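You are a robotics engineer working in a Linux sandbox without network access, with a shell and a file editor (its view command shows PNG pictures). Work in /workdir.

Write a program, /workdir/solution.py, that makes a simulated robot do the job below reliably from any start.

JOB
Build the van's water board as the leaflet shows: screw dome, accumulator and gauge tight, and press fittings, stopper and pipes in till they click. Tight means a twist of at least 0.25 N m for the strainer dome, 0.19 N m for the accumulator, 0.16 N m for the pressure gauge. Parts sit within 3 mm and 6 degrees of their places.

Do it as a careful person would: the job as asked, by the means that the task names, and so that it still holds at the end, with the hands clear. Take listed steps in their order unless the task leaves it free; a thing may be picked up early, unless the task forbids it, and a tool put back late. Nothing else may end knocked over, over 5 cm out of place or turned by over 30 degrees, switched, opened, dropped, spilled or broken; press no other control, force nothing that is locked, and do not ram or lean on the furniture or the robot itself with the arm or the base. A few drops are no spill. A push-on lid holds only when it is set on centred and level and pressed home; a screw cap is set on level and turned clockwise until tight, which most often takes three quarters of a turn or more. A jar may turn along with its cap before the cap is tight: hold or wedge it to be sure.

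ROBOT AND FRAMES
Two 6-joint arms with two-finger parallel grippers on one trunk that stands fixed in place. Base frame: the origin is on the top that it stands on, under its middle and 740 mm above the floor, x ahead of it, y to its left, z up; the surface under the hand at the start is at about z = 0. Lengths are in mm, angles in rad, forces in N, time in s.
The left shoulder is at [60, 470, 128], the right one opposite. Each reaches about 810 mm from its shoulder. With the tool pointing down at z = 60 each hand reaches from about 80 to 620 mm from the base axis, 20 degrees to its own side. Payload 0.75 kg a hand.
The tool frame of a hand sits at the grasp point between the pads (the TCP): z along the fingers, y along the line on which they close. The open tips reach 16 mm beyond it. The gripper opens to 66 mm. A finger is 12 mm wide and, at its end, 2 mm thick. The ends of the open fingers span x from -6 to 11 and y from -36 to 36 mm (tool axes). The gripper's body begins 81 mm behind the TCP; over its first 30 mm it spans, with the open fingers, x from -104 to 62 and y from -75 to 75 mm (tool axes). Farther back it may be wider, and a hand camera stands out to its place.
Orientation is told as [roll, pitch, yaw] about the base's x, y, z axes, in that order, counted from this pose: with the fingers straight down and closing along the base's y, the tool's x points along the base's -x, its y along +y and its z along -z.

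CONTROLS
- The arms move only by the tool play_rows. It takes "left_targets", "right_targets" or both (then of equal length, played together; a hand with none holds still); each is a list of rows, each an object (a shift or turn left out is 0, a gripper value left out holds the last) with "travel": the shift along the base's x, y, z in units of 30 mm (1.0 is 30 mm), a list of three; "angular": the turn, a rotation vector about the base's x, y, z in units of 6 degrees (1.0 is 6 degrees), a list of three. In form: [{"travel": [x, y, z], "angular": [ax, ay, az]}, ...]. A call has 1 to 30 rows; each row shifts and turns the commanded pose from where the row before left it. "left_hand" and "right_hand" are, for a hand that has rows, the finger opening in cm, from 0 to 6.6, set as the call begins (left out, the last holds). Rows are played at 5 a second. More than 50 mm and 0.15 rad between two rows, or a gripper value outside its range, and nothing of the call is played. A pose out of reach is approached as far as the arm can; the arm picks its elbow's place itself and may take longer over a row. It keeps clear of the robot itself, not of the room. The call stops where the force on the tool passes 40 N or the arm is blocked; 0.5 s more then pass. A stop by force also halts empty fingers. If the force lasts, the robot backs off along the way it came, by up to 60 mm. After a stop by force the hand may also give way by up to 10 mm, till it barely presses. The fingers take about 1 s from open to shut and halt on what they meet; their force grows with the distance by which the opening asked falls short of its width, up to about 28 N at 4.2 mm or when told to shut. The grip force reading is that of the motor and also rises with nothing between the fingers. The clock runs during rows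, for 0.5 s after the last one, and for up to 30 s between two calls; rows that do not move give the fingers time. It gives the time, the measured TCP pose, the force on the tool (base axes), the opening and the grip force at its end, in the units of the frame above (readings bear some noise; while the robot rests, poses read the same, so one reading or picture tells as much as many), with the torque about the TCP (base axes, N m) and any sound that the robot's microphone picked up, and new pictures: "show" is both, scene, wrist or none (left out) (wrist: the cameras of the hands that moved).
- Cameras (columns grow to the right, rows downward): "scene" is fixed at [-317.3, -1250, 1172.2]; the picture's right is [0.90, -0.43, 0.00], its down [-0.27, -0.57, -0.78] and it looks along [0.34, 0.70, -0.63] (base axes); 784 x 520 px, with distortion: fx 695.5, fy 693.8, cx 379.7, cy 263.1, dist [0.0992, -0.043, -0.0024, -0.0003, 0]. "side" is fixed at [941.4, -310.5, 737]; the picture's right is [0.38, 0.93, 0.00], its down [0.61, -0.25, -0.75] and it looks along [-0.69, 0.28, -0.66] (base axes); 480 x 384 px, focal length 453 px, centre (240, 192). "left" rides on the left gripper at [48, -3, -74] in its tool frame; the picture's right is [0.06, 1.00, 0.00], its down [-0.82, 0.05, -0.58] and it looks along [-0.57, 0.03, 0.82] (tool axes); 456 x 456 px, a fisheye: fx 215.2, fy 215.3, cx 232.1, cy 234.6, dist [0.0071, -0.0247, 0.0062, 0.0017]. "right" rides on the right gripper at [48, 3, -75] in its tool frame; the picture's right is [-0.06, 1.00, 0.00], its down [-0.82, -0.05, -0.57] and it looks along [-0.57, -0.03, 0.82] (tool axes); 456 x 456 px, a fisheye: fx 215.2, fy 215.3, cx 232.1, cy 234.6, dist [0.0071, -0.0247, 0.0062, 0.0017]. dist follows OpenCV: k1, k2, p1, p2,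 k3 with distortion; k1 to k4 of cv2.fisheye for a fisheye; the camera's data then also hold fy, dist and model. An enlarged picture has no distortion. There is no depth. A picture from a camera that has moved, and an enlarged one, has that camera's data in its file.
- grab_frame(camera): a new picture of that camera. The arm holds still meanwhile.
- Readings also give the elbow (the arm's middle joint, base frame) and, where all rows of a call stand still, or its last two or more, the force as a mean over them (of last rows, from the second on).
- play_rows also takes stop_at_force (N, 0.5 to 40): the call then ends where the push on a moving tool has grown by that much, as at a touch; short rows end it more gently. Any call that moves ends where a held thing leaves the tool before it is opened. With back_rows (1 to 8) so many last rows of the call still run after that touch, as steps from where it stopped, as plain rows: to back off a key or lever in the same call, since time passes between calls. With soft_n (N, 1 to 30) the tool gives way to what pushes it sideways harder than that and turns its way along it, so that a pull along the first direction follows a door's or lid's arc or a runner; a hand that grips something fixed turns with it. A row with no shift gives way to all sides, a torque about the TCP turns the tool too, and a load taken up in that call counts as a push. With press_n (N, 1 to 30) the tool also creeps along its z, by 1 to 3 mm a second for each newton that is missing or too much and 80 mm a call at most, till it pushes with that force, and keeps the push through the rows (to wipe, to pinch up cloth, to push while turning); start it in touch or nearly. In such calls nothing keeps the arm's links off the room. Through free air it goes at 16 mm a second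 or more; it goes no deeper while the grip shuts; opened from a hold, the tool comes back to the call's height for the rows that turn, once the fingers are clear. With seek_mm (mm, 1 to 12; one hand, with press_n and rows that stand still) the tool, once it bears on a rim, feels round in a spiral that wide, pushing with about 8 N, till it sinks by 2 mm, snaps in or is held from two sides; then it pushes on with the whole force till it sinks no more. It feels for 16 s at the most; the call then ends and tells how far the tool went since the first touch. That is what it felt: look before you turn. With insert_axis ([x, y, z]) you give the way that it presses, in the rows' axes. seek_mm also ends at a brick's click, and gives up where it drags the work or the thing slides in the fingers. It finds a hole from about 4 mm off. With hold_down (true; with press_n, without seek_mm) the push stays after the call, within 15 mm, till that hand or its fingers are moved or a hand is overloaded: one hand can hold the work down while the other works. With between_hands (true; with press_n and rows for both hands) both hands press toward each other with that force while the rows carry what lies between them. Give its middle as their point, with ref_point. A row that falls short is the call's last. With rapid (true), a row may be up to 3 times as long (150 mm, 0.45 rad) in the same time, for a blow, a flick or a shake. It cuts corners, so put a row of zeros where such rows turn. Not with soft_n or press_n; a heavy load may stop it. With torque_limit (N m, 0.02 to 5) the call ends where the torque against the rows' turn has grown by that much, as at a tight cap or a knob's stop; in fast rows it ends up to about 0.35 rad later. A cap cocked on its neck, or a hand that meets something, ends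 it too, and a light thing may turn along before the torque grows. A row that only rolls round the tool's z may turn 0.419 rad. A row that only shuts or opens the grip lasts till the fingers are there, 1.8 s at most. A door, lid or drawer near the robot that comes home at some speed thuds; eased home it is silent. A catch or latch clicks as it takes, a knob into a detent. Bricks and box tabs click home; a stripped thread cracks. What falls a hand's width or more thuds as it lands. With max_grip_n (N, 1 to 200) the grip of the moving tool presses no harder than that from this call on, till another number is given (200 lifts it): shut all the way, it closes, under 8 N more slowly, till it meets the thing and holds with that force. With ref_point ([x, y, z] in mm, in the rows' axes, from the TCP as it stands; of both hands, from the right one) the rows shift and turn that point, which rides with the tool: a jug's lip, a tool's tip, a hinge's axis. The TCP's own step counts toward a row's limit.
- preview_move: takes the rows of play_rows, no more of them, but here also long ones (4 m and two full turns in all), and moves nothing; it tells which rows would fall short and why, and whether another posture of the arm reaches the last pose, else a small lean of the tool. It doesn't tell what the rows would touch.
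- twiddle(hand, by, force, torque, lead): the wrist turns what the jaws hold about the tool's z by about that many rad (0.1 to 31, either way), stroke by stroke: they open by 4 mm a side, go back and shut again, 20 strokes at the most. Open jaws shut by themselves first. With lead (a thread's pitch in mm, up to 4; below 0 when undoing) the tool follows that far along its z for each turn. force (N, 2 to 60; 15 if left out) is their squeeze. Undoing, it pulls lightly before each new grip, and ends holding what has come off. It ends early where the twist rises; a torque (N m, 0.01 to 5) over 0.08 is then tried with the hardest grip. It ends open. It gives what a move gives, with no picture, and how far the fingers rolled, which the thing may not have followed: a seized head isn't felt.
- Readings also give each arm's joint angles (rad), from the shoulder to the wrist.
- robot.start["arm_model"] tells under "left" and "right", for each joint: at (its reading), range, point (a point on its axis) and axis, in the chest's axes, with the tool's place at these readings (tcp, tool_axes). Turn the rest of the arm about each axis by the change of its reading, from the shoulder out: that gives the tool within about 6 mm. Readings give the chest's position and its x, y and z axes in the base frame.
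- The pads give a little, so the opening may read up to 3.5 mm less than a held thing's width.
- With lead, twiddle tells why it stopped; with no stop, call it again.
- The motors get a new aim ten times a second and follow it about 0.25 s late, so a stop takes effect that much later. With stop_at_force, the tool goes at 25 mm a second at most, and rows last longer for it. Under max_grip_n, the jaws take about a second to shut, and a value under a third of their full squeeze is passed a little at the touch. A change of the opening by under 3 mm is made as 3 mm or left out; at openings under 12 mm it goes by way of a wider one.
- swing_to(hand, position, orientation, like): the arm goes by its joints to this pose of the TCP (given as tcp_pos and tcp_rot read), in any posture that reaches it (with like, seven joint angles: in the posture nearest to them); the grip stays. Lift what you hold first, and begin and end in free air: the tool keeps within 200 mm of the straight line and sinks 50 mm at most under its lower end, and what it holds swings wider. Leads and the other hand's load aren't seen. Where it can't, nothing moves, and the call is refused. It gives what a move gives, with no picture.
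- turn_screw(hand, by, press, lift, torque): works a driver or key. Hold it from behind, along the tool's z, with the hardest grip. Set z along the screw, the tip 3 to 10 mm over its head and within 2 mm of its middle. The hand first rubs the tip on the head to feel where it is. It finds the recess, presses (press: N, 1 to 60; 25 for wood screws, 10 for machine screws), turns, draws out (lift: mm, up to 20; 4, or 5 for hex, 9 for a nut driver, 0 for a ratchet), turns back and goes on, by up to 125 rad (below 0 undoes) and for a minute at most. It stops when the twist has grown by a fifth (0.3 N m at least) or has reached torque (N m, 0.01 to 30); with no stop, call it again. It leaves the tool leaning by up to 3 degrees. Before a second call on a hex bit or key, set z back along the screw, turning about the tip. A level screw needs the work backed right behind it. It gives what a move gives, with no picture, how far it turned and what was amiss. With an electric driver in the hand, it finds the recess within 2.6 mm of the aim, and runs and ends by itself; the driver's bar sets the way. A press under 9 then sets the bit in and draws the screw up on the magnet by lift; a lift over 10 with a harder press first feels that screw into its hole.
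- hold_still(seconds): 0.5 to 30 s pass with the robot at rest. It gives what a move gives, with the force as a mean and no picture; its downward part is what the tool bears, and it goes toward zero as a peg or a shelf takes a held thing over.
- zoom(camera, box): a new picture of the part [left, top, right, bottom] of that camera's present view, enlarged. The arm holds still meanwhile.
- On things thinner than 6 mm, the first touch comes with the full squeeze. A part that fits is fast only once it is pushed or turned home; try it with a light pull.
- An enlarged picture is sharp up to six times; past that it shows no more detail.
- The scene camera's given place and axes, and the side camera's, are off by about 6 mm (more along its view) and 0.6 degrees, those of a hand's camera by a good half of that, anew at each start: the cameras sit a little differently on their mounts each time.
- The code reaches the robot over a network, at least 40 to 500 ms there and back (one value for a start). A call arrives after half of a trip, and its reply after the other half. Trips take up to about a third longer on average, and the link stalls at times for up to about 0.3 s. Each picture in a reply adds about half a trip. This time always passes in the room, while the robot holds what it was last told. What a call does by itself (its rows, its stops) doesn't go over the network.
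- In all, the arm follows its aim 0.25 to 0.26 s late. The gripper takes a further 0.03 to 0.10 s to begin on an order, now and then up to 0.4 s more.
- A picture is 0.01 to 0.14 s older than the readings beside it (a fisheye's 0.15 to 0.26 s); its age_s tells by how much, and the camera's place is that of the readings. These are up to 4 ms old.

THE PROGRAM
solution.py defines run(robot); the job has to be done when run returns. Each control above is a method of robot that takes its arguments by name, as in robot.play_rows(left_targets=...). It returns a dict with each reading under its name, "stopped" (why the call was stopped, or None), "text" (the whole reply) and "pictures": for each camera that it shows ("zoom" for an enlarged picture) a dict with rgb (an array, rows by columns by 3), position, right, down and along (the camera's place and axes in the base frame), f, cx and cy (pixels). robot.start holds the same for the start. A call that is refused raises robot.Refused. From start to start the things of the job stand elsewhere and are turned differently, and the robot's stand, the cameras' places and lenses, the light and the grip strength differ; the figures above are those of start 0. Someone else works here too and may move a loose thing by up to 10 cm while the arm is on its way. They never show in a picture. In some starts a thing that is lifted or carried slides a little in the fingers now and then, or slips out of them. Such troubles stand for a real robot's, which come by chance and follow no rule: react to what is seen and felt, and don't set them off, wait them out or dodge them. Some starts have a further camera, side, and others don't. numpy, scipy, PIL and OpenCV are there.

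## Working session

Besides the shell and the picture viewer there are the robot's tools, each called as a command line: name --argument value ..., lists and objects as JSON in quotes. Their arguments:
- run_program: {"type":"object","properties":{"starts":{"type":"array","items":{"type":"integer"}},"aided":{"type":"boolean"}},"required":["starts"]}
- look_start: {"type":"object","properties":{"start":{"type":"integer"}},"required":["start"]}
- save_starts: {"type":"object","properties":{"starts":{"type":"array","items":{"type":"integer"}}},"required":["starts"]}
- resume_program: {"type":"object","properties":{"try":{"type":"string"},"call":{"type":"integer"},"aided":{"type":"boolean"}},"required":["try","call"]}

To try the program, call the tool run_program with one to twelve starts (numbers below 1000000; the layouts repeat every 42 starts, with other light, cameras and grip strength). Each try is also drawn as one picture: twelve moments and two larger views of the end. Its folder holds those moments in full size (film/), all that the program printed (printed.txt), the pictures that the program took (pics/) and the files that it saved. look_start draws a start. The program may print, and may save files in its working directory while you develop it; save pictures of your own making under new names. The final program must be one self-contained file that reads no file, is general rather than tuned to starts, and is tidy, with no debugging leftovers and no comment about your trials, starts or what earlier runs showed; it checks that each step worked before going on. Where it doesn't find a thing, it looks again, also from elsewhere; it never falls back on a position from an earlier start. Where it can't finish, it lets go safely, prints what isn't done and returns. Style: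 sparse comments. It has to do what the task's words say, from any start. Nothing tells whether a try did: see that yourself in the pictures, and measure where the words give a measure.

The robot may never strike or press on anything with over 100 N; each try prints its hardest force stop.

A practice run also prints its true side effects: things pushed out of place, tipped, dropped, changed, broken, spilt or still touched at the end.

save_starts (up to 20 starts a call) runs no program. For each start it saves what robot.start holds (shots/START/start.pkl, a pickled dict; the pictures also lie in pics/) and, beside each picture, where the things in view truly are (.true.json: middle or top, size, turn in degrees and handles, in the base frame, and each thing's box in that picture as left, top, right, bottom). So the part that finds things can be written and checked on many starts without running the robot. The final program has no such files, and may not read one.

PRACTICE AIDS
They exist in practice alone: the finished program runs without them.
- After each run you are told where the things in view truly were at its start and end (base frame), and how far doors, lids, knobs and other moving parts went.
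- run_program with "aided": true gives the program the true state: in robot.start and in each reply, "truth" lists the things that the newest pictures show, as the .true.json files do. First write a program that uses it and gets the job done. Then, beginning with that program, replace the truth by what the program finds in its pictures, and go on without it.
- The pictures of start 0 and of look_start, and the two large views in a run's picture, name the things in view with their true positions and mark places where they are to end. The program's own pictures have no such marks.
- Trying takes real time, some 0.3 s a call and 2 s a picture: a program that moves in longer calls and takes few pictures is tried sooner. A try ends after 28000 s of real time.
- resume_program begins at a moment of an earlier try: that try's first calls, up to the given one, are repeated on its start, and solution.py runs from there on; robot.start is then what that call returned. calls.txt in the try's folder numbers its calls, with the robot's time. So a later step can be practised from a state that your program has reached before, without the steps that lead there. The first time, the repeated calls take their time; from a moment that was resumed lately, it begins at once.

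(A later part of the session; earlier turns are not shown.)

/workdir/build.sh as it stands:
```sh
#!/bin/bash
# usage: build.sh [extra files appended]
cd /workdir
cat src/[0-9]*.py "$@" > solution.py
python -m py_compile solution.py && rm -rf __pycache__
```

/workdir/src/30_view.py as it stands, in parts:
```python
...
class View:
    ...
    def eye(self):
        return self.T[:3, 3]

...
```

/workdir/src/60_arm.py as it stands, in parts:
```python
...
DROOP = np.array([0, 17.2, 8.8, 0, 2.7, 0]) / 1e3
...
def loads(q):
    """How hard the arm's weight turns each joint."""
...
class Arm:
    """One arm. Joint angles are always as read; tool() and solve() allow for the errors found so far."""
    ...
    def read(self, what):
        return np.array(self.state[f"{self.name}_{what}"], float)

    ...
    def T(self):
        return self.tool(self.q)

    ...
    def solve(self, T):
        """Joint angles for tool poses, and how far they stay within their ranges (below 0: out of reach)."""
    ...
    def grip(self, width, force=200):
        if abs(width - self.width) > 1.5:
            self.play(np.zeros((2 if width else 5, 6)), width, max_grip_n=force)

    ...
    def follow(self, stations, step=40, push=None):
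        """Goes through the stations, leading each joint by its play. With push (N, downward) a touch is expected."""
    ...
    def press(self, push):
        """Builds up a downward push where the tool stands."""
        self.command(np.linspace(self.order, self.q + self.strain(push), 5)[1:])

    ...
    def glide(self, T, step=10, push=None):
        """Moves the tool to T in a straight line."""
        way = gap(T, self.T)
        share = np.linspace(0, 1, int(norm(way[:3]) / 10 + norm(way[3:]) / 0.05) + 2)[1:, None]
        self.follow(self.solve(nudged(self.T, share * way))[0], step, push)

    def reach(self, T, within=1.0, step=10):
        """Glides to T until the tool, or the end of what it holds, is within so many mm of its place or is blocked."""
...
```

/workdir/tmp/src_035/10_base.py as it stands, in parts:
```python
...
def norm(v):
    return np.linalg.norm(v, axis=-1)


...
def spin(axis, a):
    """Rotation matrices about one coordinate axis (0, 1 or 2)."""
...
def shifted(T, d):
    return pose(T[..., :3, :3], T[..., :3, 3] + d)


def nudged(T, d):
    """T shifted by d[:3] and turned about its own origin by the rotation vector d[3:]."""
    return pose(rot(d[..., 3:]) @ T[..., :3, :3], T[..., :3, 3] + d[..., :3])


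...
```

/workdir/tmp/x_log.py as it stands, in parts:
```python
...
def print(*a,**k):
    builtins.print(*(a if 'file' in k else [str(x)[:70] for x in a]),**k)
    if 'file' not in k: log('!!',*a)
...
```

resume_program --try "037_start2021" --call 112

```text
start 2021: the program ran to its end; ended at 236 s after 3 calls; force stops 1, the hardest at 40 N; side effects: none; picture: runs/038_start2021/film.png
truly, at the start (base frame, mm): dome seal middle [325.0, 230.0, 19.0], turned -90.0 degrees; strainer screen middle [492.0, 399.0, 15.0], turned 90.0 degrees; strainer dome middle [202.0, 363.0, 34.0], turned -20.0 degrees; accumulator middle [292.0, 324.0, 36.0], turned -106.0 degrees; pressure gauge middle [452.0, 290.0, 32.0], turned 88.0 degrees; check fitting middle [439.0, -243.0, 21.0], turned 137.0 degrees; pipe tail middle [380.0, -320.0, 49.0], turned -90.0 degrees; check fitting middle [303.0, -364.0, 21.0], turned -11.0 degrees; pipe tail middle [380.0, -390.0, 49.0], turned -90.0 degrees; check fitting middle [439.0, -407.0, 21.0], turned -177.0 degrees; pipe tail middle [380.0, -250.0, 49.0], turned -90.0 degrees; port stopper middle [195.0, -277.0, 20.0], turned 46.0 degrees; manifold plate middle [340.0, -20.0, 36.0], turned -90.0 degrees; water kit board middle [330.0, -20.0, 15.0], turned -90.0 degrees; water board leaflet middle [610.0, 5.0, 133.0], turned -90.0 degrees
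truly, at the end (base frame, mm): dome seal middle [381.0, 88.0, 51.0], turned 94.0 degrees; strainer screen middle [357.0, 27.0, 52.0], turned 105.0 degrees; strainer dome middle [344.0, 19.0, 53.0], turned 107.0 degrees; accumulator middle [292.0, 324.0, 36.0], turned -106.0 degrees; pressure gauge middle [452.0, 290.0, 32.0], turned 88.0 degrees; check fitting middle [439.0, -243.0, 21.0], turned 137.0 degrees; pipe tail middle [380.0, -320.0, 49.0], turned -90.0 degrees; check fitting middle [303.0, -364.0, 21.0], turned -11.0 degrees; pipe tail middle [380.0, -390.0, 49.0], turned -90.0 degrees; check fitting middle [439.0, -406.0, 21.0], turned -177.0 degrees; pipe tail middle [380.0, -250.0, 49.0], turned -90.0 degrees; port stopper middle [195.0, -277.0, 20.0], turned 46.0 degrees; manifold plate middle [340.0, -20.0, 36.0], turned -90.0 degrees; water kit board middle [330.0, -20.0, 15.0], turned -90.0 degrees; water board leaflet middle [610.0, 5.0, 133.0], turned -90.0 degrees
truly, parts that move: label printer cover turns from 0 (shut) to 110 (open) degrees: -0 at the start, -0 to -0 on the way, -0 at the end
t: 234.9
left_tcp_pos: [380.5, 76.6, 97.0]
left_tcp_rot: [0.053, 0.194, -3.101]
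left_wrist_force: [2.3, -2.4, 0.9]
left_mean force: [1.73, -1.82, 0.4]
left_torque: [0.03, 0.08, -0.02]
left_grip_width: 65.8
left_grasp_force: 0.0
left_joint angles: [0.939, 0.461, 0.0, 1.372, -0.145, 1.159, -2.121]
left_elbow: [170.1, 319.0, 370.2]
right_tcp_pos: [336.5, -31.7, 197.4]
right_tcp_rot: [0.057, -0.799, 1.103]
right_wrist_force: [0.3, 2.0, 1.0]
right_mean force: [0.51, 1.94, 1.38]
right_torque: [-0.1, 0.1, -0.01]
right_grip_width: 66.0
right_grasp_force: 0.1
right_joint angles: [0.942, 0.103, 0.0, 1.751, 0.347, 0.529, -0.417]
right_elbow: [112.9, -397.0, 420.0]
left joints allow a turn about the tool's z of: [0.873, -5.061]
chest position: [-0.1, 0.1, 127.9]
chest axes: [[1.0, 0.0, 0.0], [0.0, 1.0, 0.0], [0.0, 0.0, 1.0]]
stops so far: 1, the hardest at 40 N
```

resume_program --try "037_start2021" --call 109

```text
start 2021: the program ran to its end; ended at 233 s after 3 calls; force stops 0; side effects: wb dome is still touched; picture: runs/039_start2021/film.png
truly, at the start (base frame, mm): dome seal middle [325.0, 230.0, 19.0], turned -90.0 degrees; strainer screen middle [492.0, 399.0, 15.0], turned 90.0 degrees; strainer dome middle [202.0, 363.0, 34.0], turned -20.0 degrees; accumulator middle [292.0, 324.0, 36.0], turned -106.0 degrees; pressure gauge middle [452.0, 290.0, 32.0], turned 88.0 degrees; check fitting middle [439.0, -243.0, 21.0], turned 137.0 degrees; pipe tail middle [380.0, -320.0, 49.0], turned -90.0 degrees; check fitting middle [303.0, -364.0, 21.0], turned -11.0 degrees; pipe tail middle [380.0, -390.0, 49.0], turned -90.0 degrees; check fitting middle [439.0, -407.0, 21.0], turned -177.0 degrees; pipe tail middle [380.0, -250.0, 49.0], turned -90.0 degrees; port stopper middle [195.0, -277.0, 20.0], turned 46.0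 degrees; manifold plate middle [340.0, -20.0, 36.0], turned -90.0 degrees; water kit board middle [330.0, -20.0, 15.0], turned -90.0 degrees; water board leaflet middle [610.0, 5.0, 133.0], turned -90.0 degrees
truly, at the end (base frame, mm): dome seal middle [382.0, 88.0, 51.0], turned 94.0 degrees; strainer screen middle [382.0, 88.0, 73.0], turned -48.0 degrees; strainer dome middle [382.0, 89.0, 90.0], turned -155.0 degrees; accumulator middle [292.0, 324.0, 36.0], turned -106.0 degrees; pressure gauge middle [452.0, 290.0, 32.0], turned 88.0 degrees; check fitting middle [439.0, -243.0, 21.0], turned 137.0 degrees; pipe tail middle [380.0, -320.0, 49.0], turned -90.0 degrees; check fitting middle [303.0, -364.0, 21.0], turned -11.0 degrees; pipe tail middle [380.0, -390.0, 49.0], turned -90.0 degrees; check fitting middle [439.0, -406.0, 21.0], turned -177.0 degrees; pipe tail middle [380.0, -250.0, 49.0], turned -90.0 degrees; port stopper middle [195.0, -277.0, 20.0], turned 46.0 degrees; manifold plate middle [340.0, -20.0, 36.0], turned -90.0 degrees; water kit board middle [330.0, -20.0, 15.0], turned -90.0 degrees; water board leaflet middle [610.0, 5.0, 133.0], turned -90.0 degrees
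truly, parts that move: label printer cover turns from 0 (shut) to 110 (open) degrees: -0 at the start, -0 to -0 on the way, -0 at the end
t: 231.5
left_tcp_pos: [378.6, 79.4, 97.1]
left_tcp_rot: [0.046, 0.187, -3.105]
left_wrist_force: [-0.5, -0.4, 2.3]
left_torque: [0.09, -0.01, 0.09]
left_grip_width: 50.9
left_grasp_force: 15.4
left_joint angles: [0.937, 0.456, 0.0, 1.379, -0.14, 1.166, -2.128]
left_elbow: [169.9, 321.1, 371.0]
right_tcp_pos: [336.7, -32.2, 197.4]
right_tcp_rot: [0.054, -0.796, 1.105]
right_wrist_force: [-0.9, -0.2, 2.4]
right_torque: [-0.07, 0.05, 0.06]
right_grip_width: 66.0
right_grasp_force: 0.1
right_joint angles: [0.942, 0.103, 0.0, 1.751, 0.34, 0.534, -0.414]
right_elbow: [113.1, -397.1, 420.0]
left joints allow a turn about the tool's z of: [0.873, -5.061]
chest position: [-0.1, 0.1, 127.9]
chest axes: [[1.0, 0.0, 0.0], [0.0, 1.0, 0.0], [0.0, 0.0, 1.0]]
```

resume_program --try "037_start2021" --call 111

```text
start 2021: the program ran to its end; ended at 234 s after 3 calls; force stops 1, the hardest at 40 N; side effects: none; picture: runs/040_start2021/film.png
truly, at the start (base frame, mm): dome seal middle [325.0, 230.0, 19.0], turned -90.0 degrees; strainer screen middle [492.0, 399.0, 15.0], turned 90.0 degrees; strainer dome middle [202.0, 363.0, 34.0], turned -20.0 degrees; accumulator middle [292.0, 324.0, 36.0], turned -106.0 degrees; pressure gauge middle [452.0, 290.0, 32.0], turned 88.0 degrees; check fitting middle [439.0, -243.0, 21.0], turned 137.0 degrees; pipe tail middle [380.0, -320.0, 49.0], turned -90.0 degrees; check fitting middle [303.0, -364.0, 21.0], turned -11.0 degrees; pipe tail middle [380.0, -390.0, 49.0], turned -90.0 degrees; check fitting middle [439.0, -407.0, 21.0], turned -177.0 degrees;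 pipe tail middle [380.0, -250.0, 49.0], turned -90.0 degrees; port stopper middle [195.0, -277.0, 20.0], turned 46.0 degrees; manifold plate middle [340.0, -20.0, 36.0], turned -90.0 degrees; water kit board middle [330.0, -20.0, 15.0], turned -90.0 degrees; water board leaflet middle [610.0, 5.0, 133.0], turned -90.0 degrees
truly, at the end (base frame, mm): dome seal middle [381.0, 88.0, 51.0], turned 94.0 degrees; strainer screen middle [357.0, 27.0, 52.0], turned 105.0 degrees; strainer dome middle [344.0, 19.0, 53.0], turned 107.0 degrees; accumulator middle [292.0, 324.0, 36.0], turned -106.0 degrees; pressure gauge middle [452.0, 290.0, 32.0], turned 88.0 degrees; check fitting middle [439.0, -243.0, 21.0], turned 137.0 degrees; pipe tail middle [380.0, -320.0, 49.0], turned -90.0 degrees; check fitting middle [303.0, -364.0, 21.0], turned -11.0 degrees; pipe tail middle [380.0, -390.0, 49.0], turned -90.0 degrees; check fitting middle [439.0, -406.0, 21.0], turned -177.0 degrees; pipe tail middle [380.0, -250.0, 49.0], turned -90.0 degrees; port stopper middle [195.0, -277.0, 20.0], turned 46.0 degrees; manifold plate middle [340.0, -20.0, 36.0], turned -90.0 degrees; water kit board middle [330.0, -20.0, 15.0], turned -90.0 degrees; water board leaflet middle [610.0, 5.0, 133.0], turned -90.0 degrees
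t: 233.6
left_tcp_pos: [380.7, 76.1, 97.1]
left_tcp_rot: [0.056, 0.196, -3.101]
left_wrist_force: [2.7, -3.4, 0.7]
left_mean force: [-1.66, 3.76, 0.3]
left_torque: [-0.01, 0.0, -0.01]
left_grip_width: 58.9
left_grasp_force: 0.0
left_joint angles: [0.939, 0.461, 0.0, 1.372, -0.143, 1.157, -2.121]
left_elbow: [170.1, 319.0, 370.2]
right_tcp_pos: [336.6, -31.8, 197.5]
right_tcp_rot: [0.057, -0.799, 1.103]
right_wrist_force: [0.5, 2.1, 1.1]
right_mean force: [0.02, -0.64, 1.71]
right_torque: [-0.1, 0.1, -0.01]
right_grip_width: 66.0
right_grasp_force: 0.1
right_joint angles: [0.942, 0.103, 0.0, 1.751, 0.346, 0.529, -0.417]
right_elbow: [112.9, -397.0, 420.0]
left joints allow a turn about the tool's z of: [0.873, -5.061]
chest position: [-0.1, 0.1, 127.9]
chest axes: [[1.0, 0.0, 0.0], [0.0, 1.0, 0.0], [0.0, 0.0, 1.0]]
stops so far: 1, the hardest at 40 N
stopped in row 1 (left hand): the force on the tool passed its limit at 40 N (the readings are from after the stop); the commanded pose is now the measured one
```

```bash
cd /workdir && cat > tmp/x_peek.py <<'E'


def run(robot):
    from PIL import Image
    print(robot.start["text"][:230])
    r = robot.grab_frame(camera="right")
    for t in r["truth"]:
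        if "dome" in t["name"] or "screen" in t["name"]: print(t)
    Image.fromarray(robot.zoom(camera="right", box=[170, 80, 290, 200])["pictures"]["zoom"]["rgb"]).save("peek.png")
E
./build.sh tmp/x_peek.py; ls tmp/*.py | tr '\n' ' '; ls runs | sed 's/_start.*//' | uniq -c | tr '\n' ' '; for r in runs/02[6-9]_* runs/03[0-3]_*; do echo == $r; head -c 1200 $r/printed.txt; done
```

```text
tmp/ba.py tmp/cam.py tmp/db.py tmp/dev.py tmp/ed.py tmp/follow.py tmp/geo.py tmp/grip.py tmp/kfit.py tmp/kfit2.py tmp/kfit3.py tmp/kin0.py tmp/lay.py tmp/lay2.py tmp/loc1.py tmp/meas.py tmp/misc.py tmp/mont.py tmp/pba.py tmp/sol_021.py tmp/sol_022.py tmp/sol_035.py tmp/sol_037.py tmp/t1.py tmp/t10.py tmp/t11.py tmp/t12.py tmp/t13.py tmp/t14.py tmp/t15.py tmp/t16.py tmp/t17.py tmp/t18.py tmp/t19.py tmp/t2.py tmp/t20.py tmp/t21.py tmp/t22.py tmp/t23.py tmp/t24.py tmp/t25.py tmp/t26.py tmp/t27.py tmp/t3.py tmp/t4.py tmp/t40.py tmp/t41.py tmp/t42.py tmp/t5.py tmp/t6.py tmp/t7.py tmp/t8.py tmp/t9.py tmp/x_exp.py tmp/x_guard.py tmp/x_id.py tmp/x_log.py tmp/x_peek.py tmp/x_r.py tmp/x_survey.py       1 004       1 005       3 006       6 007       1 008       1 009       1 010      12 011       5 012       4 013       5 014       1 015       1 016       1 017       4 018       2 019       1 020      12 021      12 022       1 023       1 024      12 025       1 026       1 027       1 028       1 029       1 030       1 031       1 032       1 033      12 034      12 035       2 036      12 037       1 038       1 039       1 040 == runs/026_start60
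Traceback (most recent call last):
  File "solution.py", line 4, in run
    tr('a')
    ~~^^^^^
  File "solution.py", line 3, in tr
    r=robot.grab_frame(camera='left'); print(tag,r['t'],r['left_grip_width'],r['left_tcp_pos'],[(t['centre'],t.get('yaw')) for t in r['truth'] if t['name']=='strainer dome'])
                                                 ~^^^^^
KeyError: 't'
== runs/027_start60
Traceback (most recent call last):
  File "solution.py", line 4, in run
    tr('a')
    ~~^^^^^
  File "solution.py", line 3, in tr
    r=robot.grab_frame(camera='left'); print(tag,r['left_grip_width'],r['left_tcp_pos'],[(t['centre'],t.get('yaw')) for t in r['truth'] if t['name']=='strainer dome'])
                                                 ~^^^^^^^^^^^^^^^^^^^
KeyError: 'left_grip_width'
== runs/028_start60
a [([380.0, 91.0, 86.0], -121.0)]
[]
open [([485.0, -4.0, 32.0], 44.0)]
[]
up [([484.0, -6.0, 31.0], 41.0)]
[]
up [([484.0, -6.0, 31.0], 41.0)]
[]
up [([484.0, -6.0, 31.0], 41.0)]
[]
up [([484.0, -6.0, 31.0], 41.0)]
== runs/029_start60
start [([380.0, 91.0, 86.0], 2, -121.0)]
lift [([379.0, 92.0, 86.0], 2, -121.0)]
shift [([381.0, 89.0, 91.0], 2, -121.0)]
down [([383.0, 87.0, 89.0], 3, -121.0)]
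open55 [([382.0, 88.0, 84.0], 0, -122.0)]
open66 [([382.0, 88.0, 84.0], 0, -122.0)]
== runs/030_start60
open56 [([484.0, -44.0, 32.0], 75, -68.0)]
open66 [([484.0, -44.0, 32.0], 75, -68.0)]
lift [([484.0, -44.0, 32.0], 75, -68.0)]
== runs/031_start60
lift [([379.0, 92.0, 89.0], 1)]
open66 [([377.0, 87.0, 85.0], 5)]
== runs/032_start60
Traceback (most recent call last):
  File "solution.py", line 1974, in run
    try: c.install(p)
         ~~~~~~~~~^^^
  File "solution.py", line 1930, in g
    x=before(self,*a,**k) if before else None; r=f(self,*a,**k)
                                                 ~^^^^^^^^^^^^^
  File "solution.py", line 1930, in g
    x=before(self,*a,**k) if before else None; r=f(self,*a,**k)
                                                 ~^^^^^^^^^^^^^
  File "solution.py", line 1603, in install
    self.search(part, seat.poses)
    ~~~~~~~~~~~^^^^^^^^^^^^^^^^^^
  File "solution.py", line 1930, in g
    x=before(self,*a,**k) if before else None; r=f(self,*a,**k)
                                                 ~^^^^^^^^^^^^^
  File "solution.py", line 1327, in search
    self.survey()
    ~~~~~~~~~~~^^
  File "solution.py", line 1296, in survey
    self.find(part, views)
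    ~~~~~~~~~^^^^^^^^^^^^^
  File "solution.py", line 1236, in find
    return self.accept(part, fits)
```

resume_program --try "037_start2021" --call 110 --aided true

```text
start 2021: the program ran to its end; ended at 233 s after 2 calls; force stops 0; side effects: wb dome is still touched; picture: runs/041_start2021/film.png
truly, at the start (base frame, mm): dome seal middle [325.0, 230.0, 19.0], turned -90.0 degrees; strainer screen middle [492.0, 399.0, 15.0], turned 90.0 degrees; strainer dome middle [202.0, 363.0, 34.0], turned -20.0 degrees; accumulator middle [292.0, 324.0, 36.0], turned -106.0 degrees; pressure gauge middle [452.0, 290.0, 32.0], turned 88.0 degrees; check fitting middle [439.0, -243.0, 21.0], turned 137.0 degrees; pipe tail middle [380.0, -320.0, 49.0], turned -90.0 degrees; check fitting middle [303.0, -364.0, 21.0], turned -11.0 degrees; pipe tail middle [380.0, -390.0, 49.0], turned -90.0 degrees; check fitting middle [439.0, -407.0, 21.0], turned -177.0 degrees; pipe tail middle [380.0, -250.0, 49.0], turned -90.0 degrees; port stopper middle [195.0, -277.0, 20.0], turned 46.0 degrees; manifold plate middle [340.0, -20.0, 36.0], turned -90.0 degrees; water kit board middle [330.0, -20.0, 15.0], turned -90.0 degrees; water board leaflet middle [610.0, 5.0, 133.0], turned -90.0 degrees
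truly, at the end (base frame, mm): dome seal middle [382.0, 88.0, 51.0], turned 94.0 degrees; strainer screen middle [382.0, 88.0, 73.0], turned -48.0 degrees; strainer dome middle [382.0, 87.0, 89.0], turned -155.0 degrees; accumulator middle [292.0, 324.0, 36.0], turned -106.0 degrees; pressure gauge middle [452.0, 290.0, 32.0], turned 88.0 degrees; check fitting middle [439.0, -243.0, 21.0], turned 137.0 degrees; pipe tail middle [380.0, -320.0, 49.0], turned -90.0 degrees; check fitting middle [303.0, -364.0, 21.0], turned -11.0 degrees; pipe tail middle [380.0, -390.0, 49.0], turned -90.0 degrees; check fitting middle [439.0, -406.0, 21.0], turned -177.0 degrees; pipe tail middle [380.0, -250.0, 49.0], turned -90.0 degrees; port stopper middle [195.0, -277.0, 20.0], turned 46.0 degrees; manifold plate middle [340.0, -20.0, 36.0], turned -90.0 degrees; water kit board middle [330.0, -20.0, 15.0], turned -90.0 degrees; water board leaflet middle [610.0, 5.0, 133.0], turned -90.0 degrees
t: 232.6
left_tcp_pos: [378.9, 78.1, 96.1]
left_tcp_rot: [0.049, 0.189, -3.103]
left_wrist_force: [-2.6, 4.8, -0.3]
left_torque: [0.06, 0.06, -0.06]
left_grip_width: 50.9
left_grasp_force: 15.4
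left_joint angles: [0.939, 0.459, 0.
{'name': 'dome seal', 'centre': [382.0, 88.0, 51.0], 'size': [54.0, 54.0, 4.0], 'yaw': 94.0, 'tilt': 0, 'foot_top_z': [49.0, 53.0]}
{'name': 'strainer screen', 'centre': [382.0, 88.0, 73.0], 'size': [30.0, 30.0, 44.0], 'yaw': -48.0, 'tilt': 0, 'foot_top_z': [51.0, 95.0]}
{'name': 'strainer dome', 'centre': [382.0, 87.0, 89.0], 'size': [52.0, 52.0, 50.0], 'yaw': -154.0, 'tilt': 2, 'foot_top_z': [63.0, 115.0]}
```

```bash
cd /workdir && cat tmp/x_r.py; cat > tmp/x_peek.py <<'E'


def run(robot):
    rng = np.random.default_rng(1)
    def tr():
        t = [t for t in robot.grab_frame(camera="right")["truth"] if t["name"] == "strainer dome"]
        return (np.array(t[0]["centre"]) - [382, 88, 84], t[0]["tilt"], t[0]["yaw"]) if t else (np.full(3, 99), 0, 0)
    def mv(d, n=2, **k):
        r = robot.play_rows(left_targets=[{"travel": list(np.array(d) / 30 / n)}] * n, **k)
        if r["stopped"] or "heard" in r["text"]: print("  ", r["stopped"], re.findall("heard.*", r["text"]))
    for k in range(40):
        a = tr()
        mv([0, 0, 0], left_hand=6.6, max_grip_n=200)
        b = tr()
        print(k, np.int32(a[0]), a[1], "->", np.int32(b[0]), b[1], b[2] - a[2])
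        if norm(b[0]) > 12: break
        mv([0, 0, -5]); mv([0, 0, 0], 5, left_hand=0, max_grip_n=16)
        mv([0, 0, 10])
        goal = np.r_[rng.uniform(-2, 2, 2), 5]
        mv(goal - tr()[0])
E
./build.sh tmp/x_peek.py
```

```text
def run(robot):
    c=restore(robot,'025_start60',38); p=c.parts['dome']; p.seen=False
    try: c.install(p)
    except Abort: pass
```

resume_program --try "037_start2021" --call 110 --aided true

```text
start 2021: the program ran to its end; ended at 635 s after 320 calls; force stops 0; side effects: none; picture: runs/042_start2021/film.png
truly, at the start (base frame, mm): dome seal middle [325.0, 230.0, 19.0], turned -90.0 degrees; strainer screen middle [492.0, 399.0, 15.0], turned 90.0 degrees; strainer dome middle [202.0, 363.0, 34.0], turned -20.0 degrees; accumulator middle [292.0, 324.0, 36.0], turned -106.0 degrees; pressure gauge middle [452.0, 290.0, 32.0], turned 88.0 degrees; check fitting middle [439.0, -243.0, 21.0], turned 137.0 degrees; pipe tail middle [380.0, -320.0, 49.0], turned -90.0 degrees; check fitting middle [303.0, -364.0, 21.0], turned -11.0 degrees; pipe tail middle [380.0, -390.0, 49.0], turned -90.0 degrees; check fitting middle [439.0, -407.0, 21.0], turned -177.0 degrees; pipe tail middle [380.0, -250.0, 49.0], turned -90.0 degrees; port stopper middle [195.0, -277.0, 20.0], turned 46.0 degrees; manifold plate middle [340.0, -20.0, 36.0], turned -90.0 degrees; water kit board middle [330.0, -20.0, 15.0], turned -90.0 degrees; water board leaflet middle [610.0, 5.0, 133.0], turned -90.0 degrees
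truly, at the end (base frame, mm): dome seal middle [381.0, 88.0, 51.0], turned 94.0 degrees; strainer screen middle [381.0, 88.0, 73.0], turned -40.0 degrees; strainer dome middle [382.0, 88.0, 84.0], turned 158.0 degrees; accumulator middle [292.0, 324.0, 36.0], turned -106.0 degrees; pressure gauge middle [452.0, 290.0, 32.0], turned 88.0 degrees; check fitting middle [439.0, -243.0, 21.0], turned 137.0 degrees; pipe tail middle [380.0, -320.0, 49.0], turned -90.0 degrees; check fitting middle [303.0, -364.0, 21.0], turned -11.0 degrees; pipe tail middle [380.0, -390.0, 49.0], turned -90.0 degrees; check fitting middle [439.0, -406.0, 21.0], turned -177.0 degrees; pipe tail middle [380.0, -250.0, 49.0], turned -90.0 degrees; port stopper middle [195.0, -277.0, 20.0], turned 46.0 degrees; manifold plate middle [340.0, -20.0, 36.0], turned -90.0 degrees; water kit board middle [330.0, -20.0, 15.0], turned -90.0 degrees; water board leaflet middle [610.0, 5.0, 133.0], turned -90.0 degrees
0 [ 0 -1  5] 2 -> [0 0 0] 0 322.0
1 [-2  0  2] 1 -> [-1  0  0] 0 -1.0
2 [-2  0  2] 1 -> [-1  0  0] 0 0.0
3 [-3  0  4] 2 -> [0 0 0] 0 0.0
4 [-3  0  6] 2 -> [0 0 0] 0 0.0
5 [-2  0  4] 2 -> [0 0 0] 0 0.0
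6 [0 0 0] 0 -> [0 0 0] 0 0.0
7 [0 0 0] 0 -> [0 0 0] 0 0.0
8 [0 0 0] 0 -> [0 0 0] 0 0.0
9 [0 0 0] 0 -> [0 0 0] 0 0.0
10 [0 0 0] 0 -> [0 0 0] 0 0.0
11 [0 0 0] 0 -> [0 0 0] 0 0.0
12 [0 0 0] 0 -> [0 0 0] 0 0.0
13 [0 0 0] 0 -> [0 0 0] 0 0.0
14 [0 0 0] 0 -> [0 0 0] 0 0.0
15 [0 0 0] 0 -> [0 0 0] 0 0.0
16 [0 0 0] 0 -> [0 0 0] 0 0.0
17 [0 0 0] 0 -> [0 0 0] 0 0.0
18 [0 0 0] 0 -> [0 0 0] 0 0.0
19 [0 0 0] 0 -> [0 0 0] 0 0.0
20 [0 0 0] 0 -> [0 0 0] 0 0.0
21 [0 0 0] 0 -> [0 0 0] 0 0.0
22 [0 0 0] 0 -> [0 0 0] 0 0.0
23 [0 0 0] 0 -> [0 0 0] 0 0.0
24 [0 0 0] 0 -> [0 0 0] 0 0.0
25 [0 0 0] 0 -> [0 0 0] 0 0.0
26 [0 0 0] 0 -> [0 0 0] 0 0.0
27 [0 0 0] 0 -> [0 0 0] 0 0.0
28 [0 0 0] 0 -> [0 0 0] 0 0.0
29 [0 0 0] 0 -> [0 0 0] 0 0.0
30 [0 0 0] 0 -> [0 0 0] 0 0.0
31 [0 0 0] 0 -> [0 0 0] 0 0.0
32 [0 0 0] 0 -> [0 0 0] 0 0.0
33 [0 0 0] 0 -> [0 0 0] 0 0.0
34 [0 0 0] 0 -> [0 0 0] 0 0.0
35 [0 0 0] 0 -> [0 0 0] 0 0.0
36 [0 0 0] 0 -> [0 0 0] 0 0.0
37 [0 0 0] 0 -> [0 0 0] 0 0.0
38 [0 0 0] 0 -> [0 0 0] 0 0.0
39 [0 0 0] 0 -> [0 0 0] 0 0.0
```

```bash
cd /workdir && sed -n 80,120p tmp/x_log.py; cat > tmp/x_peek.py <<'E'


def run(robot):
    import pickle
    rng = np.random.default_rng(2)
    out = open("drops.txt", "w")
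    def tr():
        t = [t for t in robot.grab_frame(camera="right")["truth"] if t["name"] == "strainer dome"]
        return (np.array(t[0]["centre"]) - [382, 88, 84], t[0]["tilt"], t[0]["yaw"]) if t else (np.full(3, 99), 0, 0)
    state = dict(robot.start, sounds=[])
    robot.start["pictures"] = robot.grab_frame(camera="left")["pictures"]
    arm = Arm(robot, "left", state)
    arm.order = arm.q + DROOP * loads(arm.q) * 0
    T0 = arm.T
    for k in range(60):
        a = tr(); p = arm.T[:3, 3] - T0[:3, 3]; T1 = arm.T
        try:
            arm.grip(66)
        except Trouble as e: print(k, e)
        b = tr()
        line = (k, p.round(1), np.int32(a[0]), a[1], a[2], "->", np.int32(b[0]), b[1], (b[2] - a[2] + 180) % 360 - 180)
        print(*line, file=out, flush=True)
        if abs(line[-1]) > 3 or norm(b[0]) > 1.5: print(*line)
        if norm(b[0]) > 12: break
        try:
            arm.reach(shifted(T0, -5 * Z + Y), 0.6)
            arm.grip(0, 16)
            arm.follow([arm.q - np.eye(6)[5] * arm.sign * 0.12])
            T2 = arm.T
            arm.glide(shifted(T2, 12 * Z))
            arm.reach(shifted(T2, np.r_[rng.uniform(-1.5, 1.5, 2), 5]), 0.6)
        except Trouble as e: print(k, e)
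E
./build.sh tmp/x_peek.py
```

```text
def _lg(s):
    NT[0]+=1
    if NT[0]>MAXT: raise Abort
wrap(Job,'let_go',_lg); MAXT=14
def run(robot):
    try: Job(robot).build()
    except Abort: builtins.print('ABORT')
wrap(Arm,'press',lambda s,p:log('  press',p))
def restore(robot,run,v):
    d=pickle.load(open(f'/workdir/runs/{run}/v{v}.pkl','rb')); s0=pickle.load(open(f'/workdir/shots/{START%42}/start.pkl','rb')); robot.start={**s0,**robot.start,'pictures':s0['pictures']}
    c=Job(robot); c.leaflet=LEAFLET.placed(d['leaflet'])
    for n,T in d['parts'].items(): c.parts[n].T=T; c.parts[n].seen=True; c.parts[n].done=n in d['done']
    for a,e,(h,H) in zip(c.arms,d['errors'],d['held']): a.errors=e; a.held=h and c.parts[h]; a.hold=H
    for a,x in zip(c.arms,d.get('cal',())): a.doubt,a.sightings,a.mount=x
    return c
```

resume_program --try "037_start2021" --call 110 --aided true

```text
start 2021: the program ran to its end; ended at 235 s after 4 calls; force stops 0; side effects: none; picture: runs/043_start2021/film.png
truly, at the start (base frame, mm): dome seal middle [325.0, 230.0, 19.0], turned -90.0 degrees; strainer screen middle [492.0, 399.0, 15.0], turned 90.0 degrees; strainer dome middle [202.0, 363.0, 34.0], turned -20.0 degrees; accumulator middle [292.0, 324.0, 36.0], turned -106.0 degrees; pressure gauge middle [452.0, 290.0, 32.0], turned 88.0 degrees; check fitting middle [439.0, -243.0, 21.0], turned 137.0 degrees; pipe tail middle [380.0, -320.0, 49.0], turned -90.0 degrees; check fitting middle [303.0, -364.0, 21.0], turned -11.0 degrees; pipe tail middle [380.0, -390.0, 49.0], turned -90.0 degrees; check fitting middle [439.0, -407.0, 21.0], turned -177.0 degrees; pipe tail middle [380.0, -250.0, 49.0], turned -90.0 degrees; port stopper middle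 [195.0, -277.0, 20.0], turned 46.0 degrees; manifold plate middle [340.0, -20.0, 36.0], turned -90.0 degrees; water kit board middle [330.0, -20.0, 15.0], turned -90.0 degrees; water board leaflet middle [610.0, 5.0, 133.0], turned -90.0 degrees
truly, at the end (base frame, mm): dome seal middle [381.0, 88.0, 51.0], turned 94.0 degrees; strainer screen middle [377.0, 89.0, 76.0], turned -45.0 degrees; strainer dome middle [368.0, 90.0, 82.0], turned -129.0 degrees; accumulator middle [292.0, 324.0, 36.0], turned -106.0 degrees; pressure gauge middle [452.0, 290.0, 32.0], turned 88.0 degrees; check fitting middle [439.0, -243.0, 21.0], turned 138.0 degrees; pipe tail middle [380.0, -320.0, 49.0], turned -90.0 degrees; check fitting middle [303.0, -364.0, 21.0], turned -11.0 degrees; pipe tail middle [380.0, -390.0, 49.0], turned -90.0 degrees; check fitting middle [439.0, -406.0, 21.0], turned -177.0 degrees; pipe tail middle [380.0, -250.0, 49.0], turned -90.0 degrees; port stopper middle [195.0, -277.0, 20.0], turned 46.0 degrees; manifold plate middle [340.0, -20.0, 36.0], turned -90.0 degrees; water kit board middle [330.0, -20.0, 15.0], turned -90.0 degrees; water board leaflet middle [610.0, 5.0, 133.0], turned -90.0 degrees
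0 [0. 0. 0.] [ 0 -1  5] 2 -154.0 -> [-14   2  -2] 17 25.0
```

```bash
cd /workdir && python3 - <<'E'
s=open('tmp/x_peek.py').read()
s=s.replace("    for k in range(60):\n","""    for dz in (1.5,3,4.5,6):
        arm.glide(shifted(T0,-dz*Z),step=2,push=1); print(dz,(arm.T[:3,3]-T0[:3,3]).round(1),arm.read('wrist_force'),tr())
    for k in range(45):
""")
open('tmp/x_peek.py','w').write(s)
E
./build.sh tmp/x_peek.py
```

```text
(no output)
```

resume_program --try "037_start2021" --call 110 --aided true

```text
start 2021: the program ran to its end; ended at 575 s after 301 calls; force stops 1, the hardest at 40 N; side effects: none; picture: runs/044_start2021/film.png
truly, at the start (base frame, mm): dome seal middle [325.0, 230.0, 19.0], turned -90.0 degrees; strainer screen middle [492.0, 399.0, 15.0], turned 90.0 degrees; strainer dome middle [202.0, 363.0, 34.0], turned -20.0 degrees; accumulator middle [292.0, 324.0, 36.0], turned -106.0 degrees; pressure gauge middle [452.0, 290.0, 32.0], turned 88.0 degrees; check fitting middle [439.0, -243.0, 21.0], turned 137.0 degrees; pipe tail middle [380.0, -320.0, 49.0], turned -90.0 degrees; check fitting middle [303.0, -364.0, 21.0], turned -11.0 degrees; pipe tail middle [380.0, -390.0, 49.0], turned -90.0 degrees; check fitting middle [439.0, -407.0, 21.0], turned -177.0 degrees; pipe tail middle [380.0, -250.0, 49.0], turned -90.0 degrees; port stopper middle [195.0, -277.0, 20.0], turned 46.0 degrees; manifold plate middle [340.0, -20.0, 36.0], turned -90.0 degrees; water kit board middle [330.0, -20.0, 15.0], turned -90.0 degrees; water board leaflet middle [610.0, 5.0, 133.0], turned -90.0 degrees
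truly, at the end (base frame, mm): dome seal middle [381.0, 88.0, 51.0], turned 94.0 degrees; strainer screen middle [467.0, 124.0, 24.0], turned -57.0 degrees; strainer dome middle [490.0, 88.0, 30.0], turned -67.0 degrees; accumulator middle [291.0, 324.0, 36.0], turned -106.0 degrees; pressure gauge middle [452.0, 290.0, 32.0], turned 88.0 degrees; check fitting middle [439.0, -243.0, 21.0], turned 137.0 degrees; pipe tail middle [380.0, -320.0, 49.0], turned -90.0 degrees; check fitting middle [303.0, -364.0, 21.0], turned -11.0 degrees; pipe tail middle [380.0, -390.0, 49.0], turned -90.0 degrees; check fitting middle [439.0, -406.0, 21.0], turned -177.0 degrees; pipe tail middle [380.0, -250.0, 49.0], turned -90.0 degrees; port stopper middle [195.0, -277.0, 20.0], turned 46.0 degrees; manifold plate middle [340.0, -20.0, 36.0], turned -90.0 degrees; water kit board middle [330.0, -20.0, 15.0], turned -90.0 degrees; water board leaflet middle [610.0, 4.0, 133.0], turned -90.0 degrees
1.5 [ 0.7  0.4 -4.8] [-0.1  2.   6. ] (array([0., 0., 0.]), 0, -152.0)
3 [ 0.6  0.3 -4.7] [ 5.5 -4.   2.9] (array([0., 0., 0.]), 0, -152.0)
4.5 [ 0.6  0.4 -4.7] [ 3.7 -5.1  3.6] (array([0., 0., 0.]), 0, -152.0)
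6 [ 0.7  0.5 -4.7] [ 2.7 -3.9  3.9] (array([0., 0., 0.]), 0, -152.0)
3 stopped in row 1 (left hand): the force on the tool passed its limit at 40 N (the readings are from after the stop); the commanded pose is now the measured one
13 [-2.   2.4 -1.4] [-2  2  4] 2 -131.0 -> [-1  0  0] 0 -10.0
25 [-0.3 -0.5  2.7] [-2 -1  6] 1 -123.0 -> [108   0 -54] 166 56.0
```

```bash
cd /workdir && cat runs/044_start2021/drops.txt
```

```text
0 [ 0.7  0.5 -4.7] [0 0 0] 0 -152.0 -> [0 0 0] 0 0.0
1 [-0.   0.1  4.3] [ 0 -1  0] 0 -145.0 -> [ 0 -1  0] 0 0.0
2 [ 0.3 -0.1 -1.9] [ 0 -1  4] 1 -138.0 -> [0 0 0] 0 0.0
3 [1.2 2.5 0.3] [0 1 5] 2 -136.0 -> [-1  0  0] 0 1.0
4 [2.1 0.9 4.9] [-2  0  5] 1 -134.0 -> [-1  0  0] 0 1.0
5 [ 1.8  2.  -1.4] [-2  1  4] 3 -133.0 -> [-1  0  0] 0 0.0
6 [2.4 0.5 1. ] [-1  0  4] 2 -133.0 -> [-1  0  0] 0 1.0
7 [-2.8  1.3 -1.5] [-1  1  5] 2 -132.0 -> [-1  0  0] 0 0.0
8 [ 2.   1.7 -1.3] [-1  1  5] 0 -132.0 -> [-1  0  0] 0 1.0
9 [ 3.7  2.7 -1.6] [0 1 4] 1 -131.0 -> [-1  0  0] 0 0.0
10 [ 2.   0.5 -0.6] [-1 -1  4] 3 -131.0 -> [-1  0  0] 0 0.0
11 [1.6 0.6 0. ] [-2 -1  5] 2 -131.0 -> [-1  0  0] 0 -1.0
12 [ 3.7  2.7 -0.9] [0 1 4] 2 -132.0 -> [-1  0  0] 0 1.0
13 [-2.   2.4 -1.4] [-2  2  4] 2 -131.0 -> [-1  0  0] 0 -10.0
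14 [-0.7  0.7  2. ] [-2  0  5] 1 -141.0 -> [-1  0  0] 0 0.0
15 [-3.   0.5 -2.2] [-3  0  4] 2 -141.0 -> [-1  0  0] 0 0.0
16 [-2.1  2.5 -2.1] [-3  2  3] 1 -141.0 -> [-1  0  0] 0 3.0
17 [-0.9  1.2 -2.3] [0 0 5] 1 -138.0 -> [-1  0  0] 0 -1.0
18 [1.2 1.2 0.2] [-1  0  5] 1 -139.0 -> [-1  0  0] 0 0.0
19 [ 0.4  2.1 -1.5] [1 1 4] 0 -138.0 -> [-1  0  0] 0 0.0
20 [2.2 0.5 1. ] [ 0 -1  6] 2 -138.0 -> [-1  0  0] 0 3.0
21 [3.  2.2 1. ] [0 1 3] 2 -135.0 -> [-1  0  0] 0 0.0
22 [-0.7  1.  -2.2] [-1  0  5] 2 -136.0 -> [-1  1  0] 0 0.0
23 [ 0.9  1.7 -0.5] [0 0 5] 1 -129.0 -> [-1  1  0] 0 0.0
24 [1.2 0.8 1.4] [-1  0  6] 2 -129.0 -> [-1  1  0] 0 -1.0
25 [-0.3 -0.5  2.7] [-2 -1  6] 1 -123.0 -> [108   0 -54] 166 56.0
```

```bash
cd /workdir && cat > tmp/x_peek.py <<'E'


def run(robot):
    rng = np.random.default_rng(3)
    out = open("drops.txt", "w")
    def tr():
        t = [t for t in robot.grab_frame(camera="right")["truth"] if t["name"] == "strainer dome"]
        return np.int32(np.r_[np.array(t[0]["centre"]) - [382, 88, 84], t[0]["tilt"], t[0]["yaw"]]) if t else np.full(5, 99)
    state = dict(robot.start, sounds=[])
    robot.start["pictures"] = robot.grab_frame(camera="left")["pictures"]
    arm = Arm(robot, "left", state)
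    T0 = shifted(arm.T, [0.3, 0.4, -4.7]); T2 = T0
    @contextlib.contextmanager
    def step(tag):
        try: yield
        except Trouble as e: line.append("STOP " + tag + " " + str(e)[8:17] + " " + "".join(re.findall(r"\d+ N", str(e))))
    for k in range(50):
        line = [k]
        off = spin(2, rng.uniform(0, 7)) @ X * rng.uniform(0, 4)
        tool = shifted(T2, off)
        with step("reach"): arm.reach(shifted(tool, 5 * Z), 0.7)
        line.append(tr())
        with step("lower"): arm.glide(tool, step=2, push=2)
        line.append(tr()[:4]); z = arm.T[2, 3]
        turns = np.linspace(0, 4 * np.pi, 25)[1:]
        with step("circle"):
            arm.follow(arm.solve(shifted(tool, spin(2, turns) @ X * 2.5 * np.sin(turns / 4)[:, None]))[0], step=1, push=2)
            arm.press(0)
        line += [tr()[:4], round(arm.T[2, 3] - z, 1)]
        with step("open"): arm.grip(66)
        b = tr(); line.append(b)
        if norm(b[:3]) < 12:
            with step("lift"):
                arm.reach(T0, 0.6)
                arm.grip(0, 16)
                arm.follow([arm.q - np.eye(6)[5] * arm.sign * 0.35])
                T2 = arm.T
                arm.glide(shifted(T2, 12 * Z))
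        print(*line, file=out, flush=True)
        if norm(b[:3]) > 12: break
E
./build.sh tmp/x_peek.py
```

```text
(no output)
```

resume_program --try "037_start2021" --call 110 --aided true

```text
start 2021: the program ran to its end; ended at 396 s after 119 calls; force stops 0; side effects: none; picture: runs/045_start2021/film.png
truly, at the start (base frame, mm): dome seal middle [325.0, 230.0, 19.0], turned -90.0 degrees; strainer screen middle [492.0, 399.0, 15.0], turned 90.0 degrees; strainer dome middle [202.0, 363.0, 34.0], turned -20.0 degrees; accumulator middle [292.0, 324.0, 36.0], turned -106.0 degrees; pressure gauge middle [452.0, 290.0, 32.0], turned 88.0 degrees; check fitting middle [439.0, -243.0, 21.0], turned 137.0 degrees; pipe tail middle [380.0, -320.0, 49.0], turned -90.0 degrees; check fitting middle [303.0, -364.0, 21.0], turned -11.0 degrees; pipe tail middle [380.0, -390.0, 49.0], turned -90.0 degrees; check fitting middle [439.0, -407.0, 21.0], turned -177.0 degrees; pipe tail middle [380.0, -250.0, 49.0], turned -90.0 degrees; port stopper middle [195.0, -277.0, 20.0], turned 46.0 degrees; manifold plate middle [340.0, -20.0, 36.0], turned -90.0 degrees; water kit board middle [330.0, -20.0, 15.0], turned -90.0 degrees; water board leaflet middle [610.0, 5.0, 133.0], turned -90.0 degrees
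truly, at the end (base frame, mm): dome seal middle [381.0, 89.0, 51.0], turned 94.0 degrees; strainer screen middle [389.0, 94.0, 75.0], turned -52.0 degrees; strainer dome middle [482.0, 127.0, 33.0], turned 30.0 degrees; accumulator middle [291.0, 324.0, 36.0], turned -106.0 degrees; pressure gauge middle [452.0, 290.0, 32.0], turned 88.0 degrees; check fitting middle [439.0, -243.0, 21.0], turned 137.0 degrees; pipe tail middle [380.0, -320.0, 49.0], turned -90.0 degrees; check fitting middle [303.0, -364.0, 21.0], turned -11.0 degrees; pipe tail middle [380.0, -390.0, 49.0], turned -90.0 degrees; check fitting middle [439.0, -406.0, 21.0], turned -177.0 degrees; pipe tail middle [380.0, -250.0, 49.0], turned -90.0 degrees; port stopper middle [195.0, -277.0, 20.0], turned 46.0 degrees; manifold plate middle [339.0, -19.0, 36.0], turned -90.0 degrees; water kit board middle [330.0, -20.0, 15.0], turned -90.0 degrees; water board leaflet middle [610.0, 4.0, 133.0], turned -90.0 degrees
```

```bash
cd /workdir && cat runs/045_start2021/drops.txt | tr -s ' '
```

```text
0 [ 1 0 4 1 -154] [0 1 0 0] [0 1 0 0] -0.7 [ 0 1 0 0 -152]
1 [ 1 0 5 3 -133] [0 1 0 0] [0 1 0 0] -0.7 [ 0 1 0 0 -132]
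2 [ 1 2 4 1 -131] [0 1 0 0] [0 1 0 0] -0.6 [ 0 1 0 0 -132]
3 [ 0 2 5 2 -112] [0 1 0 0] [0 1 0 0] -0.5 [ 0 1 0 0 -112]
4 [ -1 0 5 1 -112] [-1 1 0 0] [-1 1 0 0] -1.1 [ -1 1 0 0 -113]
5 [ -3 1 3 2 -112] [-6 2 2 5] [-6 2 2 5] 0.0 [ -1 1 0 0 -112]
6 [ -6 -1 4 7 -112] [-6 1 1 4] [-6 1 1 4] -0.0 [ 91 39 -50 168 27]
```

```bash
cd /workdir && for s in 2016 2021; do awk '{printf "%s", ($4=="grab_frame" ? " G"$1" " : ".")}' <(sed -n 27,135p runs/037_start$s/calls.txt); echo; done; cat > tmp/x_peek.py <<'E'


def run(robot):
    rng = np.random.default_rng(4)
    out = open("drops.txt", "w")
    def tr():
        t = [t for t in robot.grab_frame(camera="right")["truth"] if t["name"] == "strainer dome"]
        return np.int32(np.r_[np.array(t[0]["centre"]) - [382, 88, 84], t[0]["tilt"], t[0]["yaw"]]) if t else np.full(5, 99)
    state = dict(robot.start, sounds=[])
    robot.start["pictures"] = robot.grab_frame(camera="left")["pictures"]
    arm = Arm(robot, "left", state)
    T0 = shifted(arm.T, -tr()[:3])
    @contextlib.contextmanager
    def step(tag):
        try: yield
        except Trouble as e: line.append("STOP " + tag + " " + str(e)[8:17] + " " + "".join(re.findall(r"\d+ N", str(e))))
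    def turned(T, a): return nudged(T, np.r_[0, 0, 0, 0, 0, -a])
    for k in range(45):
        line = [k]
        off = spin(2, rng.uniform(0, 7)) @ X * rng.uniform(1, 4) * (k > 0)
        tool = shifted(T0, off)
        with step("reach"): arm.reach(shifted(tool, 5 * Z), 0.7)
        line += [(arm.T[:3, 3] - T0[:3, 3]).round(1), tr()]
        with step("lower"): arm.glide(tool, step=2, push=2)
        line += [(arm.T[:3, 3] - T0[:3, 3]).round(1), tr()[:4]]
        a = [0.15, 0.3, 0.5][k % 3]
        with step("turn"): arm.glide(turned(tool, a), step=5, push=2)
        z = arm.T[2, 3]; b = tr(); line += [a, b]
        with step("pull"): arm.glide(shifted(turned(tool, a), 6 * Z), step=3, push=0)
        line += [round(arm.T[2, 3] - z, 1), tr()[:4]]
        with step("lift"):
            arm.glide(shifted(turned(tool, -0.15), 4 * Z), step=6, push=0)
            arm.glide(shifted(turned(tool, -0.15), 10 * Z))
        print(*line, file=out, flush=True)
        if norm(b[:3]) > 12 or arm.width < 40: break
E
./build.sh tmp/x_peek.py
```

```text
... G30 ...... G37 . G39 . G41  G42 ...... G49  G50 ... G54 ........... G66 . G68 .. G71 ...... G78 . G80 .. G83  G84 ........ G93  G94 ... G98 ..... G104 . G106 . G108  G109 ...... G116  G117 .. G120 ...............
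... G30 ..... G36 . G38 . G40  G41 .... G46  G47 ... G51 .......... G62 . G64 .. G67 ......... G77 . G79 . G81  G82 ......... G92  G93 ... G97 ..... G103 . G105 . G107  G108 ........ G117 . G119 . G121 . G123 . G125 . G127 . G129 .. G132 . G134 .
```

resume_program --try "037_start2016" --call 113 --aided true

```text
start 2016: the program ran to its end; ended at 510 s after 297 calls; force stops 1, the hardest at 40 N; side effects: wb dome is still touched; picture: runs/046_start2016/film.png
truly, at the start (base frame, mm): dome seal middle [325.0, 230.0, 19.0], turned -90.0 degrees; strainer screen middle [199.0, -32.0, 31.0], turned 141.0 degrees; strainer dome middle [327.0, 314.0, 34.0], turned -34.0 degrees; accumulator middle [241.0, 249.0, 36.0], turned -14.0 degrees; pressure gauge middle [336.0, 420.0, 23.0], turned -108.0 degrees; check fitting middle [441.0, -384.0, 21.0], turned -84.0 degrees; pipe tail middle [380.0, -320.0, 49.0], turned -90.0 degrees; check fitting middle [331.0, -408.0, 21.0], turned -161.0 degrees; pipe tail middle [380.0, -390.0, 49.0], turned -90.0 degrees; check fitting middle [304.0, -247.0, 21.0], turned 148.0 degrees; pipe tail middle [380.0, -250.0, 49.0], turned -90.0 degrees; port stopper middle [180.0, -413.0, 13.0], turned 103.0 degrees; manifold plate middle [340.0, -20.0, 36.0], turned -90.0 degrees; water kit board middle [330.0, -20.0, 15.0], turned -90.0 degrees; water board leaflet middle [607.0, 32.0, 133.0], turned -89.0 degrees
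truly, at the end (base frame, mm): dome seal middle [382.0, 88.0, 51.0], turned 163.0 degrees; strainer screen middle [386.0, 89.0, 75.0], turned -157.0 degrees; strainer dome middle [395.0, 89.0, 92.0], turned -37.0 degrees; accumulator middle [242.0, 249.0, 36.0], turned -14.0 degrees; pressure gauge middle [336.0, 420.0, 23.0], turned -108.0 degrees; check fitting middle [441.0, -384.0, 21.0], turned -84.0 degrees; pipe tail middle [380.0, -320.0, 49.0], turned -90.0 degrees; check fitting middle [331.0, -408.0, 21.0], turned -161.0 degrees; pipe tail middle [380.0, -390.0, 49.0], turned -90.0 degrees; check fitting middle [304.0, -247.0, 21.0], turned 148.0 degrees; pipe tail middle [380.0, -250.0, 49.0], turned -90.0 degrees; port stopper middle [180.0, -413.0, 13.0], turned 103.0 degrees; manifold plate middle [341.0, -19.0, 36.0], turned -90.0 degrees; water kit board middle [330.0, -20.0, 15.0], turned -90.0 degrees; water board leaflet middle [607.0, 32.0, 133.0], turned -89.0 degrees
```

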